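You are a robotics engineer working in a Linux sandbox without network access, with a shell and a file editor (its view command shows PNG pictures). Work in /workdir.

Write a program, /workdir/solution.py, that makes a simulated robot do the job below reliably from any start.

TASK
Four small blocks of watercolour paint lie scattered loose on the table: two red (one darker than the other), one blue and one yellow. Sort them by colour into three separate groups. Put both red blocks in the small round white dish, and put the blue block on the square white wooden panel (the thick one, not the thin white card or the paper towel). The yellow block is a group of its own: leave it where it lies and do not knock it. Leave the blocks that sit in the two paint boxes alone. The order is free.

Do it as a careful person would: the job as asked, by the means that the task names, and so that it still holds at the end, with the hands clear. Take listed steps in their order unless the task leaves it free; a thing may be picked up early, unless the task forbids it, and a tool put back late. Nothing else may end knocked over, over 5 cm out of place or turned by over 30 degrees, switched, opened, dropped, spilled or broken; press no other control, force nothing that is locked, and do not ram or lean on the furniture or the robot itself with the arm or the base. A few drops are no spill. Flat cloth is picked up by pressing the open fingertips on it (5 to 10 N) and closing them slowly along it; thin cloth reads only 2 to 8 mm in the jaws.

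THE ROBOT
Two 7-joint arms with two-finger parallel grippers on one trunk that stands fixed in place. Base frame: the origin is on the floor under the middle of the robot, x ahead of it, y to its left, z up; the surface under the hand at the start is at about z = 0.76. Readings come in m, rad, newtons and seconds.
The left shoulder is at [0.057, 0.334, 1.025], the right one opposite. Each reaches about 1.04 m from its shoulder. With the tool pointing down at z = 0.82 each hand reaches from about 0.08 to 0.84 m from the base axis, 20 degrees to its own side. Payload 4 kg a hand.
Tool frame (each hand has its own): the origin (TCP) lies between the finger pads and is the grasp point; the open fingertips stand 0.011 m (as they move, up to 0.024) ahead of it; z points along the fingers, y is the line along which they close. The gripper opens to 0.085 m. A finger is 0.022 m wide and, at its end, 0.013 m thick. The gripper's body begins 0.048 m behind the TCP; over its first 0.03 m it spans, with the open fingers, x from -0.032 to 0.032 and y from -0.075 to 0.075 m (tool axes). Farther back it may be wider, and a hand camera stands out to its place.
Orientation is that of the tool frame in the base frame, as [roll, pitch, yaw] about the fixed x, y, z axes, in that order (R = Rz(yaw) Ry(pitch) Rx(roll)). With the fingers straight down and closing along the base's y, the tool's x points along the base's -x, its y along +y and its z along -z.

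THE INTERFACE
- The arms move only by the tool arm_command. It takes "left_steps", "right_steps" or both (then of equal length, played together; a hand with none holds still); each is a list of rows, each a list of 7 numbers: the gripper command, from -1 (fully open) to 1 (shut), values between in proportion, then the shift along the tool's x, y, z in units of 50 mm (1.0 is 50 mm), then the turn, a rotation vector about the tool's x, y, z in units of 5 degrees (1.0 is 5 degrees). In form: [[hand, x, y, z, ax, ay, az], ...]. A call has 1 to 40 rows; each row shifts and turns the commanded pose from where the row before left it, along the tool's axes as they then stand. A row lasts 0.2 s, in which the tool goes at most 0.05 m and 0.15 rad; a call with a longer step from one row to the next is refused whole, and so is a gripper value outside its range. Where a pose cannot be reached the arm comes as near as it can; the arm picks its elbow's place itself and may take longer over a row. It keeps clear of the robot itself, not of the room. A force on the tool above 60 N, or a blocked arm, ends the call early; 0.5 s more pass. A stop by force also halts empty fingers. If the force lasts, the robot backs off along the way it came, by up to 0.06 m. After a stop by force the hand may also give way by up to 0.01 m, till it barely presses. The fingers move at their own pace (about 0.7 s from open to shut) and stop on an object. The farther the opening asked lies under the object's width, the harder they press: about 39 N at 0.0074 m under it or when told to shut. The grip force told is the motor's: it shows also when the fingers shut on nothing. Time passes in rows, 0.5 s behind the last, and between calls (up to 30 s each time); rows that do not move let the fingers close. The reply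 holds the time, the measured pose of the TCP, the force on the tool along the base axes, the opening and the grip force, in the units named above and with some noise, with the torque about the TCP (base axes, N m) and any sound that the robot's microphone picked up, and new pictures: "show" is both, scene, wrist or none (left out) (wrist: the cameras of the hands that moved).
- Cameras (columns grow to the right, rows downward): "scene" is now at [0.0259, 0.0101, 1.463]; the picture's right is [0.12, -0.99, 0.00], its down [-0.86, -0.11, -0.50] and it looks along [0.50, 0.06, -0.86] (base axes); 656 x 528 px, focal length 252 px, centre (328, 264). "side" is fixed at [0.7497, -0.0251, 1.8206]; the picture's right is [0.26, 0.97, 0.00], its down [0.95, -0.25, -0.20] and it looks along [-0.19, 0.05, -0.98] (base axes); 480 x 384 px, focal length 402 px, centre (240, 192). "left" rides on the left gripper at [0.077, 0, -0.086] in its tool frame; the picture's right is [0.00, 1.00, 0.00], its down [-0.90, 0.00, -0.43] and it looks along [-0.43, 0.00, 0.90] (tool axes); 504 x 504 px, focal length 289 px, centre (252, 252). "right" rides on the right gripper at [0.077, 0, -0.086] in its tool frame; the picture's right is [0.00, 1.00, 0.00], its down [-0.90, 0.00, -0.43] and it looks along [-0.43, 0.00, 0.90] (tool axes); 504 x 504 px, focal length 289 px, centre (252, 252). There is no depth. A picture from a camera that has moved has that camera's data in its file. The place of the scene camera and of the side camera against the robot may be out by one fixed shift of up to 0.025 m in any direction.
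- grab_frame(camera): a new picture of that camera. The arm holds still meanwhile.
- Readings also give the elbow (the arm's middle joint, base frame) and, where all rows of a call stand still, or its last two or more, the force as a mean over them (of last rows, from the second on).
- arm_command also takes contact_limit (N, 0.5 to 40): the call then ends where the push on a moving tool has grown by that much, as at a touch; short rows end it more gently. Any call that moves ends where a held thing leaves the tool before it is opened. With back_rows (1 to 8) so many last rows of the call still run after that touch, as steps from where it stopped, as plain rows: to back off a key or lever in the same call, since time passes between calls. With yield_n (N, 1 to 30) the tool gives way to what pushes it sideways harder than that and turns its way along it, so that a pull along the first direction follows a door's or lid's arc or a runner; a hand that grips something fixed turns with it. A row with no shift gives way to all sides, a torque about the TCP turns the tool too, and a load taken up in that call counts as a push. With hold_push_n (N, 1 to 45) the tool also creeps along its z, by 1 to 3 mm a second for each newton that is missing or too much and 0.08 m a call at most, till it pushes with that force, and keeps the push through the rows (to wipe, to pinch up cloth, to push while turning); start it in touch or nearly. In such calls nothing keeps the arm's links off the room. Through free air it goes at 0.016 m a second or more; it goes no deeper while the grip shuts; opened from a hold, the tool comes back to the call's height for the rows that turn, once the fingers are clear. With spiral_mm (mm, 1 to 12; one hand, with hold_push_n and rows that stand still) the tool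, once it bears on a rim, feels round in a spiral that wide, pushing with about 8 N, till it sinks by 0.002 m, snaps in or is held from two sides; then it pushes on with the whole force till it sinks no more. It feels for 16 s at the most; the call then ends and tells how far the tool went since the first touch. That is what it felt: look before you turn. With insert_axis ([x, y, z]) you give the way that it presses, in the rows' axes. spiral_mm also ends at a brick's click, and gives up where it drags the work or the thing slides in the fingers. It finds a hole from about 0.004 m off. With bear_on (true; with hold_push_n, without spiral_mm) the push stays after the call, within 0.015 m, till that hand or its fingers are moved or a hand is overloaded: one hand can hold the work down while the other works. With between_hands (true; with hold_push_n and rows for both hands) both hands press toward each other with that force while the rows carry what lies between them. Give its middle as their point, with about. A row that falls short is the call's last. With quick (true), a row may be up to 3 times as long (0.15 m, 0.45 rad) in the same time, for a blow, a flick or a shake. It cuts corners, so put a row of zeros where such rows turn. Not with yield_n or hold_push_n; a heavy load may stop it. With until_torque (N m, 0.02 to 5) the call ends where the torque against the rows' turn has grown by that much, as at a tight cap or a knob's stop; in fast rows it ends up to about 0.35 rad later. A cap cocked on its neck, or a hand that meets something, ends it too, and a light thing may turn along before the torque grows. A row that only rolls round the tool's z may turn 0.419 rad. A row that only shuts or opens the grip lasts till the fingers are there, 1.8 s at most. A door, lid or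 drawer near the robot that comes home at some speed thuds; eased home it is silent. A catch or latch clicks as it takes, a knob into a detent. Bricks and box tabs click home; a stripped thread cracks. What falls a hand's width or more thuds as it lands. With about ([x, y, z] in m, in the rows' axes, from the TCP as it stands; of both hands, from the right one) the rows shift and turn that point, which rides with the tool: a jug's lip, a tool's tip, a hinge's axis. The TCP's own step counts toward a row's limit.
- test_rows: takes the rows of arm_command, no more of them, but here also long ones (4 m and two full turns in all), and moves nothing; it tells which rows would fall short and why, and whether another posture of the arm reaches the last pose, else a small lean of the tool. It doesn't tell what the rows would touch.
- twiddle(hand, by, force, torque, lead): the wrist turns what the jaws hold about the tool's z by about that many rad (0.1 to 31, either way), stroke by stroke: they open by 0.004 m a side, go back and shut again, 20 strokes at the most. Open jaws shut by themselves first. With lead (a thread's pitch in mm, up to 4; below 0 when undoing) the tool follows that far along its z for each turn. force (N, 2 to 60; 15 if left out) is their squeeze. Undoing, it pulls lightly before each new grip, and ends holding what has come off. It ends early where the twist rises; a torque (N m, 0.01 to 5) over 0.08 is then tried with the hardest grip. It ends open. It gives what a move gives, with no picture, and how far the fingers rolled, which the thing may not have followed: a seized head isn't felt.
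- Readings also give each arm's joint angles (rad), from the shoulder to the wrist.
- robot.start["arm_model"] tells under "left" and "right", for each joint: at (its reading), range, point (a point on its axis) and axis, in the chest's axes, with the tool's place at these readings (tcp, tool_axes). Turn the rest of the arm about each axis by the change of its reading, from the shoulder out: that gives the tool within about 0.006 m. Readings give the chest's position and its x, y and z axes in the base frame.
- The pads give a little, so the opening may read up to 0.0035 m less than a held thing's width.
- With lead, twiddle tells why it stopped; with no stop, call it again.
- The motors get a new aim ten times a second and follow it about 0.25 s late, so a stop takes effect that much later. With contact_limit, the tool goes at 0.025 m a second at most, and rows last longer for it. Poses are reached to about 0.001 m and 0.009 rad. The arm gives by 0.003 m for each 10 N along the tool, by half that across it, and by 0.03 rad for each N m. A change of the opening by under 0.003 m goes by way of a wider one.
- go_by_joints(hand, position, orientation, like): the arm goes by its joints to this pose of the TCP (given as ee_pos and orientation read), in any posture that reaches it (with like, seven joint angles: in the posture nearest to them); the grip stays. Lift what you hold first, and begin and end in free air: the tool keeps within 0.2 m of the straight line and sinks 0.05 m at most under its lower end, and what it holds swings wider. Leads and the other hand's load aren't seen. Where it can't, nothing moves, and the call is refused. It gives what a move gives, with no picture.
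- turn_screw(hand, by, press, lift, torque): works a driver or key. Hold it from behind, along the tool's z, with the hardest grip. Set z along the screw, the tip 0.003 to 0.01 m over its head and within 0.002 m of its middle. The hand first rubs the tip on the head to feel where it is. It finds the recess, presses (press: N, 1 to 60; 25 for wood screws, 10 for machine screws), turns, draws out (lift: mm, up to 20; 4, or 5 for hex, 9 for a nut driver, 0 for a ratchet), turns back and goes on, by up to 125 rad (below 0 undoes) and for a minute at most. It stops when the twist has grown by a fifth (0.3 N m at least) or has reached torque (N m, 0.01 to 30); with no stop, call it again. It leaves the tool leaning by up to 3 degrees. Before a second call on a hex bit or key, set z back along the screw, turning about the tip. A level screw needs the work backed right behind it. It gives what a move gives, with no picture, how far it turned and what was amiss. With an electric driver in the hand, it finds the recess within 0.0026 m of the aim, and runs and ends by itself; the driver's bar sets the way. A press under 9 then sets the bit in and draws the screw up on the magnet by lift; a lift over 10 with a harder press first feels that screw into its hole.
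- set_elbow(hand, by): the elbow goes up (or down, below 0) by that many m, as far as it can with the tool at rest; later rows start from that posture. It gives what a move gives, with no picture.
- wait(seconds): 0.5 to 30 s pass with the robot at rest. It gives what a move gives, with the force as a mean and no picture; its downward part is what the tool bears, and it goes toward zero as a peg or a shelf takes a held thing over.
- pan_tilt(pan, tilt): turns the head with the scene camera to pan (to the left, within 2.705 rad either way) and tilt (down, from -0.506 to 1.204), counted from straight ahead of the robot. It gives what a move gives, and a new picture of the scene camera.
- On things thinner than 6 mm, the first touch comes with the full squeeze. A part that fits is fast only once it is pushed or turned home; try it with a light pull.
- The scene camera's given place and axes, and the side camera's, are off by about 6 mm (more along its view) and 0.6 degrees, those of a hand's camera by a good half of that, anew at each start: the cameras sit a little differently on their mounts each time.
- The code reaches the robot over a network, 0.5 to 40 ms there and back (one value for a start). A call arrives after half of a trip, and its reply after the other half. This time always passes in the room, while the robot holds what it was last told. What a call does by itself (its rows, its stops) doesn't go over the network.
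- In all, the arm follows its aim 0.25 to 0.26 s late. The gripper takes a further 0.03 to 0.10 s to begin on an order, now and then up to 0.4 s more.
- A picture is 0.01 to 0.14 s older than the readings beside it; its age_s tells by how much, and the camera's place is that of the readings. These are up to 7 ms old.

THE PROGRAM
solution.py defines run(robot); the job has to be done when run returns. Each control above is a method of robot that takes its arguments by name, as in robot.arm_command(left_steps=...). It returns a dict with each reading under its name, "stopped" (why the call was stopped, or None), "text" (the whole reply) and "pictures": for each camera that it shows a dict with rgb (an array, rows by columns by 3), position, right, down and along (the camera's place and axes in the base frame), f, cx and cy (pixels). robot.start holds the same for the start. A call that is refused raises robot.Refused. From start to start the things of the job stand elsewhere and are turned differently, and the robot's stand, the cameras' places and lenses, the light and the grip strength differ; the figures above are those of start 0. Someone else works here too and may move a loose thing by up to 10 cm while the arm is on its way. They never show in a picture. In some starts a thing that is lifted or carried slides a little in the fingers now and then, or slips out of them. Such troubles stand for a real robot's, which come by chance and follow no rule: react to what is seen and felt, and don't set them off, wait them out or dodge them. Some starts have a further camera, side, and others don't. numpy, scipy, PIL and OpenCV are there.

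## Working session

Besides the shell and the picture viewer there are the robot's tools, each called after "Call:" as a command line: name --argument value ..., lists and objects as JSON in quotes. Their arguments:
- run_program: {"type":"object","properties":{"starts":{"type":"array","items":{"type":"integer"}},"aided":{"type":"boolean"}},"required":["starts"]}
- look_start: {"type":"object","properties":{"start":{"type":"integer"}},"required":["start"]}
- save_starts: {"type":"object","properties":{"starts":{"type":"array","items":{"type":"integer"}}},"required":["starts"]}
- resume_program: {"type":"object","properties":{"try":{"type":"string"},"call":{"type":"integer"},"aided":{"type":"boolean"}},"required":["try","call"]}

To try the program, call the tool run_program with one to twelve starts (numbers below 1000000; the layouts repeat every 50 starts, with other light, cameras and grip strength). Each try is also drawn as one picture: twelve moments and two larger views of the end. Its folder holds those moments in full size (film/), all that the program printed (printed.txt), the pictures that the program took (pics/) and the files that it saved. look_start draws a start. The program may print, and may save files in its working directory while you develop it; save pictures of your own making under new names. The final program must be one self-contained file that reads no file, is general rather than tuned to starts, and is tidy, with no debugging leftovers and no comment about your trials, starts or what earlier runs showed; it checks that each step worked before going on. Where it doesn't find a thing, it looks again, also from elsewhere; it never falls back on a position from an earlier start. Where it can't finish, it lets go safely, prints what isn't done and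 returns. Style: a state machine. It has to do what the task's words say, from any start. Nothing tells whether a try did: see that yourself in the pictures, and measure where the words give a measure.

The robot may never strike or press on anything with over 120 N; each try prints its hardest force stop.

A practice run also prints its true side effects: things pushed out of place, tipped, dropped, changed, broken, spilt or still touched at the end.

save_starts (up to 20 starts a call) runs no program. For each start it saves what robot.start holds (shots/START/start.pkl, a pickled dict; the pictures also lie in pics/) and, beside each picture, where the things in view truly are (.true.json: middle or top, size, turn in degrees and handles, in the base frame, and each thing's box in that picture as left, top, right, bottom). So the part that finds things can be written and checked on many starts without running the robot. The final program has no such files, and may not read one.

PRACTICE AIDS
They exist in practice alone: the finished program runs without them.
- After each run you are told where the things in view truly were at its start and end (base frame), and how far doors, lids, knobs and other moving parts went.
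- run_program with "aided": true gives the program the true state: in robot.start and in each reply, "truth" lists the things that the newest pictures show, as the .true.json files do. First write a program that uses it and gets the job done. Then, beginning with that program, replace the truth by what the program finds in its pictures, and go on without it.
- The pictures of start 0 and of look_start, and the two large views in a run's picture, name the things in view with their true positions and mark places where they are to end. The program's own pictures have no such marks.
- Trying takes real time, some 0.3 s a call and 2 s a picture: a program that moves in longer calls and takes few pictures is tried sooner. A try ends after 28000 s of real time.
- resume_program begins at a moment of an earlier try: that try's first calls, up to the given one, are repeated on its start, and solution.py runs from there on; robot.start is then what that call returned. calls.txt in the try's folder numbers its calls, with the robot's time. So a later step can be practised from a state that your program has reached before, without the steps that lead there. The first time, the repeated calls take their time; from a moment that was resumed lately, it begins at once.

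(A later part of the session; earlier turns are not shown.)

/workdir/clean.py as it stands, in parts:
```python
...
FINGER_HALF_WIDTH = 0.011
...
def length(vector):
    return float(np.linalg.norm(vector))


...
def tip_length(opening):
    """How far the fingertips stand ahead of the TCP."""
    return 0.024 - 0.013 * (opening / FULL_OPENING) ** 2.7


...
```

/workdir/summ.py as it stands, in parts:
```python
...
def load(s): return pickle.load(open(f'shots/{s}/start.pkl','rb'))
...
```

```bash
cd /workdir && python3 - <<'E'
import pickle
S=pickle.load(open('runs/009_start56/shots.pkl','rb'))
print(S[-1]['truth']['cobalt']);print(S[-1]['truth']['crimson']);print(S[0]['truth']['cobalt'])
S=pickle.load(open('runs/009_start51/shots.pkl','rb'))
print(S[-1]['truth']['crimson']);print(S[0]['truth']['crimson'])
E
grep -H INJECT runs/009_*/log.txt | cut -c10-100; for s in 50 52 56; do echo "=== $s"; grep -v "force on the tool changed" runs/009_start$s/log.txt | cut -c1-170 | sed 's/ j \[.*//' | grep -v "\] \(choose\|recover\|aim\|carry\) $" | awk 'NR>10' | head -70; done
```

```text
{'name': 'cobalt blue paint pan', 'centre': [0.634, -0.538, 0.785], 'size': [0.021, 0.032, 0.01], 'yaw': -109.0, 'tilt': 90, 'foot_top_z': [0.769, 0.801]}
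{'name': 'crimson paint pan', 'centre': [0.627, 0.265, 0.783], 'size': [0.021, 0.032, 0.01], 'yaw': 67.0, 'tilt': 90, 'foot_top_z': [0.767, 0.798]}
{'name': 'cobalt blue paint pan', 'centre': [0.683, 0.015, 0.765], 'size': [0.021, 0.032, 0.01], 'yaw': -152.0, 'tilt': 0, 'foot_top_z': [0.76, 0.77]}
{'name': 'crimson paint pan', 'centre': [0.72, 0.12, 0.772], 'size': [0.021, 0.032, 0.01], 'yaw': 76.0, 'tilt': 180, 'foot_top_z': [0.767, 0.777]}
{'name': 'crimson paint pan', 'centre': [0.605, 0.049, 0.765], 'size': [0.021, 0.032, 0.01], 'yaw': -47.0, 'tilt': 0, 'foot_top_z': [0.76, 0.77]}
start50/log.txt:[128]    INJECT drop blue [ 0.64  -0.355] 0.086
start50/log.txt:[223]    INJECT drop red [0.714 0.392] 0.072
start50/log.txt:[260]    INJECT drop red [0.698 0.421] 0.056
start51/log.txt:[97]    INJECT drop red [0.722 0.172] 0.063
start51/log.txt:[134]    INJECT drop red [0.719 0.085] 0.059
start51/log.txt:[225]    INJECT drop blue [ 0.722 -0.542] 0.071
start52/log.txt:[105]    INJECT drop red [0.707 0.366] 0.077
start52/log.txt:[143]    INJECT drop red [0.708 0.363] 0.07
start52/log.txt:[275]    INJECT drop blue [ 0.687 -0.178] 0.061
start53/log.txt:[157]    INJECT drop red [0.663 0.148] 0.087
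start53/log.txt:[228]    INJECT drop red [0.68 0.12] 0.085
start53/log.txt:[312]    INJECT drop blue [ 0.7   -0.532] 0.062
start54/log.txt:[90]    INJECT drop blue [ 0.673 -0.449] 0.064
start54/log.txt:[192]    INJECT drop red [0.681 0.105] 0.092
start54/log.txt:[237]    INJECT drop red [0.667 0.109] 0.085
start55/log.txt:[104]    INJECT drop red [0.696 0.461] 0.08
start55/log.txt:[162]    INJECT drop red [0.708 0.421] 0.053
start55/log.txt:[286]    INJECT drop blue [ 0.719 -0.094] 0.051
start56/log.txt:[103]    INJECT drop red [0.629 0.291] 0.074
start56/log.txt:[144]    INJECT drop blue [ 0.695 -0.544] 0.086
start56/log.txt:[224]    INJECT drop red [0.665 0.27 ] 0.094
start57/log.txt:[137]    INJECT drop blue [ 0.657 -0.139] 0.067
start57/log.txt:[208]    INJECT drop red [0.72  0.411] 0.082
start57/log.txt:[244]    INJECT drop red [0.712 0.503] 0.082
start58/log.txt:[132]    INJECT drop blue [ 0.55  -0.222] 0.086
start58/log.txt:[215]    INJECT drop red [0.638 0.126] 0.086
start58/log.txt:[248]    INJECT drop red [0.626 0.19 ] 0.059
start59/log.txt:[134]    INJECT drop red [0.601 0.46 ] 0.077
start59/log.txt:[168]    INJECT drop red [0.644 0.394] 0.093
start59/log.txt:[292]    INJECT drop blue [ 0.712 -0.153] 0.059
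start78/log.txt:[99]    INJECT drop red [0.661 0.109] 0.081
start78/log.txt:[140]    INJECT drop red [0.641 0.144] 0.084
start78/log.txt:[223]    INJECT drop blue [ 0.657 -0.361] 0.059
start79/log.txt:[163]    INJECT drop blue [ 0.741 -0.195] 0.084
start79/log.txt:[271]    INJECT drop red [0.842 0.19 ] 0.071
start79/log.txt:[310]    INJECT drop red [0.836 0.101] 0.091
=== 50
[74]    view 8 r red 0.562 0.034 120 q0.89 | blue 0.614 0.037 30 q0.96
[77]    view 9 r red 0.562 0.034 120 q0.89 | blue 0.614 0.037 32 q0.96
[77] grasp right blue xy [0.614 0.037] yaw 32 tilt 0.0 span 0.021 open 0.039 cost 0.09
[88]    feel True tip 0.1 w 39.9 at [0.6147 0.038 ]
[90]    shut 21.2 tip 2.1
[94]    STOP stopped in row 9 (right hand): the held thing left the tool; the commanded pose is now the measured one
[94]    FAIL StepFailed('the right arm was stopped: stopped in row 9 (right hand): the held thing left the tool; the commanded pose is now the measured one')
[95]    shut 0.1 tip 50.0
[96] search 
[98]    view 10 r panel 0.695 -0.340 20 q0.95 | red 0.562 0.034 124 q0.87 | blue 0.623 0.007 30 q0.95
[104]    view 11 r red 0.562 0.034 120 q0.92 | blue 0.624 0.006 30 q0.96
[107]    view 12 r blue 0.623 0.005 28 q0.96
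[107] grasp right blue xy [0.623 0.005] yaw 28 tilt 0.0 span 0.021 open 0.039 cost 0.09
[118]    feel True tip 0.2 w 38.8 at [0.6219 0.0048]
[120]    shut 21.3 tip 1.5
[128]    view 13 r panel 0.694 -0.336 20 q0.98
[128] set_down xy [ 0.694 -0.336] yaw -0 tilt 0.0
[128]    INJECT drop blue [ 0.64  -0.355] 0.086
[130]    FAIL StepFailed('injected drop')
[132]    shut 0.0 tip 86.1
[133] search 
[135]    view 14 r panel 0.694 -0.336 20 q0.97 | blue 0.599 -0.350 96 q0.94
[140]    view 15 r panel 0.695 -0.335 20 q0.94 | blue 0.599 -0.349 94 q0.94
[143]    view 16 r panel 0.696 -0.336 18 q0.92 | blue 0.607 -0.273 94 q0.92
[152]    view 17 r panel 0.695 -0.338 20 q0.94 | blue 0.607 -0.274 94 q0.96
[156]    view 18 r blue 0.607 -0.274 92 q0.95
[156] grasp right blue xy [ 0.607 -0.274] yaw 92 tilt 0.0 span 0.021 open 0.039 cost 0.14
[166]    feel True tip 0.2 w 39.4 at [ 0.608  -0.2747]
[168]    shut 21.2 tip 1.0
[175]    view 19 r panel 0.694 -0.336 20 q0.97
[175] set_down xy [ 0.694 -0.336] yaw -0 tilt 0.0
[186]    feel True tip 10.3 w 21.2 at [ 0.6933 -0.3368]
[190] inspect 
[193]    view 20 r panel 0.694 -0.336 20 q0.95 | blue 0.695 -0.337 178 q0.95
[201]    view 21 l red 0.562 0.035 120 q0.93
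[204]    view 22 l red 0.561 0.035 124 q0.90
[204] grasp left red xy [0.561 0.035] yaw -56 tilt 0.0 span 0.021 open 0.039 cost 0.09
[213]    feel True tip 0.3 w 39.2 at [0.5611 0.0352]
[216]    shut 21.4 tip 1.4
[223]    view 23 l dish 0.672 0.384 0 q0.99 | red 0.662 0.285 124 q0.90
[223] set_down xy [0.673 0.373] yaw 5 tilt 0.0
[223]    INJECT drop red [0.714 0.392] 0.072
[226]    FAIL StepFailed('injected drop')
[228]    shut 0.2 tip 75.1
[229] search 
[232]    view 24 l dish 0.672 0.384 0 q1.00 | red 0.783 0.396 12 q0.96 | red 0.662 0.285 124 q0.85 | yellow 0.714 0.151 174 q0.87
[238]    view 25 l dish 0.671 0.382 0 q0.98 | red 0.783 0.396 12 q0.92 | red 0.661 0.285 124 q0.90
[243]    view 26 l red 0.661 0.285 120 q0.90
[243] grasp left red xy [0.661 0.285] yaw -60 tilt 0.0 span 0.021 open 0.039 cost 0.12
[252]    feel True tip 0.1 w 38.9 at [0.6614 0.2845]
[254]    shut 21.1 tip 1.3
[260]    view 27 l dish 0.672 0.384 0 q0.99
[260] set_down xy [0.671 0.395] yaw 5 tilt 0.0
[260]    INJECT drop red [0.698 0.421] 0.056
[264]    FAIL StepFailed('injected drop')
[265]    SOUND ['heard: thud, thud']
[265]    shut 0.2 tip 56.7
[266] search 
[269]    view 28 l dish 0.671 0.385 0 q1.00 | red 0.783 0.395 12 q0.96
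[274]    view 29 l dish 0.672 0.385 0 q1.00 | red 0.783 0.396 14 q0.93
[280]    view 30 l dish 0.672 0.385 0 q1.00 | red 0.783 0.395 12 q0.96
[285]    view 31 l dish 0.670 0.385 0 q0.98 | red 0.783 0.396 10 q0.87 | yellow 0.714 0.150 0 q0.69
[292]    view 32 l dish 0.672 0.383 0 q0.99 | red 0.783 0.396 12 q0.91
[299]    view 33 l yellow 0.714 0.151 174 q0.87
[304]    view 34 l dish 0.670 0.384 0 q0.98 | red 0.783 0.396 16 q0.89 | yellow 0.714 0.151 178 q0.79
[314]    view 35 r panel 0.696 -0.335 20 q0.91 | blue 0.694 -0.337 0 q0.94
[322]    view 36 r panel 0.695 -0.336 20 q0.95 | blue 0.695 -0.337 2 q0.95
[328]    view 37 r panel 0.694 -0.336 20 q0.94 | blue 0.695 -0.337 2 q0.95
[332]    view 38 r panel 0.697 -0.338 20 q0.91 | blue 0.695 -0.337 170 q0.93 | yellow 0.715 0.152 0 q0.73
[342]    view 39 r panel 0.693 -0.334 20 q0.91 | blue 0.695 -0.336 174 q0.95
=== 52
[81]    view 8 l red 0.630 0.503 70 q0.90 | yellow 0.541 0.384 94 q0.79
[85]    view 9 l red 0.630 0.503 68 q0.90 | yellow 0.542 0.387 94 q0.79
[85] grasp left red xy [0.63  0.503] yaw 68 tilt 0.0 span 0.021 open 0.039 cost 0.12
[96]    feel True tip 0.3 w 39.1 at [0.6304 0.5031]
[98]    shut 21.3 tip 1.0
[105]    view 10 l dish 0.725 0.318 0 q0.98 | red 0.693 0.218 100 q0.90
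[105] set_down xy [0.725 0.307] yaw -1 tilt 0.0
[105]    INJECT drop red [0.707 0.366] 0.077
[109]    FAIL StepFailed('injected drop')
[110]    shut 0.0 tip 77.6
[112] search 
[114]    view 11 l dish 0.725 0.319 0 q1.00 | red 0.718 0.446 6 q0.92 | red 0.694 0.217 100 q0.91 | blue 0.685 0.129 42 q0.92 | yellow 0.542 0.383 96 q0.79
[121]    view 12 l dish 0.725 0.320 0 q0.99 | red 0.718 0.446 8 q0.93 | yellow 0.542 0.384 104 q0.77
[126]    view 13 l red 0.718 0.446 6 q0.93
[126] grasp left red xy [0.718 0.446] yaw 6 tilt 0.0 span 0.021 open 0.039 cost 0.09
[135]    feel True tip 0.4 w 39.4 at [0.7187 0.4463]
[137]    shut 21.6 tip 1.2
[143]    view 14 l dish 0.725 0.318 0 q0.98 | red 0.693 0.218 100 q0.90
[143] set_down xy [0.725 0.329] yaw -1 tilt 0.0
[143]    INJECT drop red [0.708 0.363] 0.07
[147]    FAIL StepFailed('injected drop')
[148]    shut 0.0 tip 69.7
[150] search 
[152]    view 15 l dish 0.725 0.319 0 q0.99 | red 0.693 0.218 98 q0.91 | red 0.654 0.445 138 q0.89 | blue 0.685 0.129 42 q0.92 | yellow 0.541 0.383 92 q0.78
[159]    view 16 l red 0.654 0.445 138 q0.91 | yellow 0.542 0.383 98 q0.81
[162]    view 17 l red 0.654 0.445 138 q0.90
[162] grasp left red xy [0.654 0.445] yaw -42 tilt 0.0 span 0.021 open 0.039 cost 0.12
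[170]    feel True tip 0.1 w 39.5 at [0.6539 0.4454]
[173]    shut 21.0 tip 0.9
[178]    view 18 l dish 0.726 0.318 0 q0.97 | red 0.694 0.218 100 q0.90
[178] set_down xy [0.726 0.329] yaw -1 tilt 0.0
[187]    feel False tip 19.5 w 21.0 at [0.7256 0.3287]
[190] inspect 
[193]    view 19 l dish 0.725 0.319 0 q0.96 | red 0.725 0.328 2 q0.94 | red 0.694 0.218 100 q0.90 | yellow 0.542 0.383 96 q0.75
[200]    view 20 l dish 0.723 0.317 0 q0.93 | red 0.725 0.330 178 q0.96 | red 0.693 0.217 98 q0.92 | blue 0.684 0.129 42 q0.93
[205]    view 21 l red 0.693 0.218 98 q0.92 | blue 0.684 0.129 42 q0.93
[205] grasp left red xy [0.693 0.218] yaw -82 tilt 0.0 span 0.021 open 0.039 cost 0.15
[215]    feel True tip 0.1 w 39.1 at [0.6933 0.2179]
[217]    shut 21.3 tip 0.9
[224]    view 22 l dish 0.725 0.318 0 q0.95 | red 0.725 0.328 2 q0.94
[224] set_down xy [0.726 0.304] yaw 4 tilt 0.0
[233]    feel False tip 24.3 w 21.3 at [0.7251 0.3037]
[236] inspect 
[239]    view 23 l dish 0.724 0.316 0 q0.92 | red 0.725 0.323 10 q0.94 | red 0.724 0.301 2 q0.85 | yellow 0.543 0.383 96 q0.73
[250]    view 24 r blue 0.685 0.130 44 q0.94
[254]    view 25 r blue 0.684 0.130 42 q0.94
[254] grasp right blue xy [0.684 0.13 ] yaw 42 tilt 0.24 span 0.021 open 0.039 cost 0.35
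[266]    feel True tip 0.3 w 39.4 at [0.6823 0.1289]
[268]    shut 21.0 tip 0.8
[275]    view 26 r panel 0.642 -0.152 60 q0.95
[275] set_down xy [ 0.642 -0.152] yaw 17 tilt 0.24
[275]    INJECT drop blue [ 0.687 -0.178] 0.061
[278]    FAIL StepFailed('injected drop')
[279]    shut 0.0 tip 60.9
[281] search 
[284]    view 27 r panel 0.642 -0.152 60 q0.94 | blue 0.697 -0.186 24 q0.87
[284] verify 
[288]    view 28 r panel 0.642 -0.152 60 q0.95 | blue 0.697 -0.186 24 q0.86
[295]    view 29 l dish 0.724 0.316 0 q0.92 | red 0.724 0.323 6 q0.94 | red 0.724 0.301 4 q0.84 | yellow 0.543 0.383 96 q0.73
[295] finish table 0.7606 mounts [[-0.6, 0.0, 9.6, -1.7, -1.6, 2.9], [-1.9, -2.7, 0.3, 1.2, -3.8, 1.0]]
=== 56
[81]    view 8 l red 0.594 0.052 56 q0.91 | blue 0.683 0.015 120 q0.92
[84]    view 9 l red 0.593 0.051 56 q0.91 | blue 0.683 0.015 118 q0.92
[84] grasp left red xy [0.593 0.051] yaw 56 tilt 0.0 span 0.021 open 0.039 cost 0.15
[95]    feel True tip 0.3 w 39.8 at [0.5936 0.0512]
[97]    shut 21.2 tip 1.4
[103]    view 10 l dish 0.624 0.251 0 q0.99
[103] set_down xy [0.626 0.262] yaw -8 tilt 0.0
[103]    INJECT drop red [0.629 0.291] 0.074
[106]    FAIL StepFailed('injected drop')
[107]    shut 0.0 tip 76.5
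[109] search 
[111]    view 11 l dish 0.624 0.251 0 q0.99 | red 0.634 0.296 96 q0.75
[119]    view 12 r red 0.698 -0.120 148 q0.93 | blue 0.684 0.016 120 q0.90
[123]    view 13 r blue 0.684 0.016 120 q0.90
[123] grasp right blue xy [0.684 0.016] yaw 30 tilt 0.08 span 0.032 open 0.050 cost 0.33
[133]    feel True tip 0.1 w 50.4 at [0.6837 0.0158]
[135]    shut 31.9 tip 0.5
[144]    view 14 r panel 0.636 -0.536 82 q0.94
[144] set_down xy [ 0.636 -0.536] yaw -19 tilt 0.08
[144]    INJECT drop blue [ 0.695 -0.544] 0.086
[148]    FAIL StepFailed('injected drop')
[149]    shut 0.0 tip 86.2
[150] search 
[153]    view 15 r panel 0.634 -0.536 84 q0.94
[156]    view 16 r panel 0.635 -0.536 84 q0.94
[161]    view 17 r panel 0.635 -0.536 84 q0.94 | blue 0.850 -0.556 108 q0.87 TIPPED
[170]    view 18 l red 0.698 -0.121 150 q0.96
[174]    view 19 l red 0.698 -0.121 148 q0.96
[174] grasp left red xy [ 0.698 -0.121] yaw -32 tilt 0.24 span 0.021 open 0.039 cost 0.36
[185]    feel True tip 0.3 w 39.4 at [ 0.6955 -0.1188]
[187]    shut 21.0 tip 1.5
[192]    STOP stopped in row 16 (left hand): the held thing left the tool; the commanded pose is now the measured one
[192]    FAIL StepFailed('the left arm was stopped: stopped in row 16 (left hand): the held thing left the tool; the commanded pose is now the measured one')
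[193]    shut 0.1 tip 48.6
[194] search 
[197]    view 20 l dish 0.624 0.250 0 q0.99 | red 0.640 0.086 166 q0.96 | red 0.632 0.305 90 q0.77
[201]    view 21 l red 0.640 0.087 166 q0.95
[205]    view 22 l red 0.640 0.086 166 q0.95
[205] grasp left red xy [0.64  0.086] yaw -14 tilt 0.0 span 0.021 open 0.039 cost 0.09
[215]    feel True tip 0.2 w 39.4 at [0.6396 0.0871]
[217]    shut 21.1 tip 0.5
[224]    view 23 l dish 0.624 0.251 0 q0.99 | red 0.631 0.303 92 q0.72
[224] set_down xy [0.622 0.24 ] yaw -8 tilt 0.0
[224]    INJECT drop red [0.665 0.27 ] 0.094
[227]    FAIL StepFailed('injected drop')
[228]    shut 0.0 tip 93.5
[230] search 
[232]    view 24 l dish 0.624 0.251 0 q0.98 | red 0.729 0.358 98 q0.94 | red 0.632 0.297 90 q0.71
[238]    view 25 l red 0.729 0.359 98 q0.93
[243]    view 26 l red 0.729 0.359 96 q0.93
[243] grasp left red xy [0.729 0.359] yaw -84 tilt 0.0 span 0.021 open 0.039 cost 0.16
[254]    feel True tip 0.2 w 39.0 at [0.7299 0.3587]
[256]    shut 21.2 tip 0.7
[263]    view 27 l dish 0.624 0.251 0 q0.99 | red 0.632 0.302 96 q0.72
[263] set_down xy [0.622 0.24 ] yaw -8 tilt 0.0
[272]    feel False tip 21.0 w 21.2 at [0.6213 0.2409]
[276] inspect 
[278]    view 28 l dish 0.624 0.251 0 q0.94 | red 0.620 0.241 170 q0.97 | red 0.635 0.300 108 q0.74
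[285]    view 29 r blue 0.851 -0.557 110 q0.88 TIPPED
[290]    view 30 r blue 0.851 -0.557 110 q0.91 TIPPED
[290] grasp right blue xy [ 0.851 -0.557] yaw 20 tilt 0.48 span 0.021 open 0.039 cost 0.78
[304]    feel True tip 0.4 w 39.4 at [ 0.8449 -0.5592]
[306]    shut 21.1 tip 0.7
[313]    view 31 r panel 0.635 -0.537 84 q0.96
[313] set_down xy [ 0.635 -0.537] yaw -19 tilt 0.48
[323]    feel True tip 11.8 w 21.1 at [ 0.6285 -0.5356]
[328] inspect 
[331]    view 32 r panel 0.635 -0.536 84 q0.92 | blue 0.631 -0.534 56 q0.92
[337]    view 33 l dish 0.624 0.251 0 q0.95 | red 0.620 0.241 170 q0.98 | red 0.633 0.302 90 q0.78
[341]    view 34 l dish 0.624 0.251 0 q0.95 | red 0.620 0.241 170 q0.98 | red 0.633 0.306 86 q0.79
```

```bash
cd /workdir && cat > t8.py <<'E'
from clean import *
import pickle,glob
for f in sorted(glob.glob('runs/00[789]_*/shots.pkl')):
    S=pickle.load(open(f,'rb'));o=[]
    for i,s in enumerate(S):
        if s['tag']!='carry' or s['width']<0.005:continue
        p,R=s['pose'];tips=p+tip_length(s['width'])*R[:,2];low=tips[2]-FINGER_HALF_WIDTH*abs(R[2,0])
        for n in('scarlet','crimson','cobalt'):
            t=s['truth'][n]
            if length(np.array(t['centre'])-tips)<0.03:
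                d=(np.array(t['centre'])-tips)@R*1000
                o.append(f"[{d[0]:.0f},{d[1]:.0f},{d[2]:.0f} t{t['tilt']}/{np.degrees(np.arccos(-R[2,2])):.0f}]")
    print(f[5:-10],' '.join(o),'| end tilts',[S[-1]['truth'][n]['tilt'] for n in('scarlet','crimson','cobalt')])
E
python3 t8.py
```

```text
007_start1 [1,0,-3 t0/0] [-1,0,-2 t10/0] [-2,-0,-1 t9/14] | end tilts [6, 0, 0]
007_start10 [1,-1,-2 t1/0] [-1,0,-4 t0/0] [0,0,-2 t0/0] | end tilts [0, 0, 0]
007_start11 [-3,-0,-1 t13/0] [-3,-0,-1 t23/1] [-2,0,-1 t14/0] | end tilts [0, 0, 0]
007_start12 [-0,0,-4 t0/0] [-1,0,-4 t1/0] [-2,0,-2 t1/0] | end tilts [0, 0, 0]
007_start2 [-1,0,-4 t1/0] [0,-0,-1 t0/0] [-3,-0,-1 t14/0] | end tilts [0, 0, 0]
007_start3 [1,0,-4 t0/0] [-1,0,-1 t8/1] [-1,0,-3 t1/0] | end tilts [0, 0, 0]
007_start4 [-1,-0,-1 t5/0] [-3,0,-1 t9/10] [-3,-0,-0 t13/0] | end tilts [0, 0, 0]
007_start5 [0,-0,-4 t1/0] [-0,-0,-3 t9/0] [-2,0,-3 t14/0] | end tilts [0, 0, 0]
007_start6 [1,-0,-3 t0/0] [1,0,-3 t5/0] [-2,0,-0 t9/14] | end tilts [21, 0, 0]
007_start7 [-1,0,-3 t5/1] [-3,0,0 t13/0] | end tilts [0, 0, 0]
007_start8 [-1,0,-4 t0/0] [1,-0,-4 t0/0] [-2,0,-3 t5/5] | end tilts [29, 0, 0]
007_start9 [0,1,-4 t1/0] [6,0,-4 t1/0] [6,0,-4 t1/0] [6,0,-4 t0/0] [-3,0,-3 t9/5] | end tilts [0, 0, 0]
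008_start13 [-2,0,-2 t9/5] [-2,0,-2 t9/5] [-2,0,-1 t9/9] | end tilts [0, 0, 0]
008_start15 [-1,0,-3 t0/0] [-1,0,-3 t5/0] [-2,-0,-1 t14/0] | end tilts [0, 0, 0]
008_start17 [0,-0,-4 t0/0] [-2,-0,-2 t14/0] [-3,0,-2 t9/14] | end tilts [0, 0, 0]
008_start18 [-1,-0,-3 t5/0] [-2,0,-2 t14/0] [-0,-0,-4 t0/0] | end tilts [0, 0, 0]
008_start19 [0,1,-4 t1/0] [1,0,-2 t5/0] [-0,0,-4 t0/0] [-1,0,-4 t0/0] | end tilts [0, 0, 0]
008_start20 [-0,-0,-4 t0/1] [-5,0,-2 t18/0] [-7,0,0 t23/0] | end tilts [0, 0, 0]
008_start21 [1,0,-4 t0/0] [1,-0,-3 t4/0] [-3,0,-2 t5/9] | end tilts [0, 0, 0]
008_start22 [-1,-0,-2 t4/5] [-2,-0,-1 t9/5] [-4,0,-2 t23/0] [-2,0,-2 t5/5] | end tilts [0, 0, 0]
008_start24 [-1,-0,-2 t4/0] [-2,0,-3 t5/5] [0,0,-3 t8/0] | end tilts [0, 0, 0]
008_start25 [-2,-0,-1 t1/0] [-1,0,-3 t0/0] [-3,0,-3 t9/0] | end tilts [0, 0, 0]
008_start26 [0,0,-3 t10/0] [-2,-0,-1 t9/0] [-1,0,-2 t0/0] [1,-0,-2 t9/0] | end tilts [0, 0, 0]
008_start27 [-1,0,-3 t0/0] [-0,-0,-2 t9/0] [-6,-0,-3 t14/0] | end tilts [30, 0, 0]
009_start50 [1,-0,-3 t0/0] [1,-0,-4 t180/0] [1,-0,-2 t1/0] [1,0,-4 t0/0] [-1,0,-2 t4/0] | end tilts [0, 90, 180]
009_start51 [0,-0,-2 t0/0] [1,1,-3 t180/0] [-1,-0,-4 t180/0] [-2,0,-3 t10/0] [-11,0,-10 t26/0] [-3,0,-1 t9/14] | end tilts [0, 180, 0]
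009_start52 [1,0,-4 t0/0] [-1,0,-3 t1/0] [0,-0,-4 t180/0] [-0,0,-4 t1/0] [-3,-0,-2 t14/0] | end tilts [0, 180, 18]
009_start53 [-0,-0,-3 t9/0] [-1,-0,-3 t0/0] [-1,-0,-3 t0/0] [-1,-0,-4 t0/0] [-9,-0,-9 t19/0] | end tilts [180, 0, 0]
009_start54 [-2,0,-4 t4/0] [-2,0,-3 t175/0] [-5,-0,-3 t9/10] [-3,0,-4 t1/0] [-0,-0,-3 t0/0] [-3,-0,-2 t13/0] | end tilts [0, 0, 180]
009_start55 [-1,0,-4 t0/0] [-0,-0,-4 t180/0] [-2,-1,-4 t180/0] [-1,0,-4 t5/0] [-0,-0,-2 t14/0] [-4,-0,-3 t5/0] | end tilts [180, 0, 0]
009_start56 [2,1,-3 t0/0] [-5,-0,-4 t5/0] [-0,-0,-4 t0/0] [-1,-0,-2 t0/0] [-0,0,-9 t63/0] [-5,-0,-14 t90/0] | end tilts [0, 90, 90]
009_start57 [1,-0,-4 t0/0] [-2,1,-0 t8/0] [-3,0,-1 t178/0] [0,0,-2 t0/0] [-3,-1,-2 t14/0] | end tilts [0, 0, 0]
009_start58 [0,0,-4 t0/0] [1,0,-2 t179/0] [1,0,-3 t1/0] [-1,-1,-3 t179/0] [2,0,-3 t90/0] [-1,-1,-2 t5/5] | end tilts [0, 90, 180]
009_start59 [1,-0,-4 t0/0] [1,0,-4 t180/0] [-0,-0,-4 t180/0] [4,-0,-3 t0/0] [-2,0,-1 t9/5] | end tilts [180, 0, 0]
009_start78 [-3,1,-3 t5/0] [0,-0,-2 t0/0] [1,0,-1 t1/0] [-1,1,-2 t9/0] [-1,0,-15 t90/0] | end tilts [90, 0, 90]
009_start79 [-1,1,-9 t86/5] [-2,-0,-2 t171/5] [-4,0,-1 t9/14] [-6,1,3 t11/14] [-3,-0,-2 t9/14] [-6,-0,2 t170/14] | end tilts [0, 173, 180]
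```

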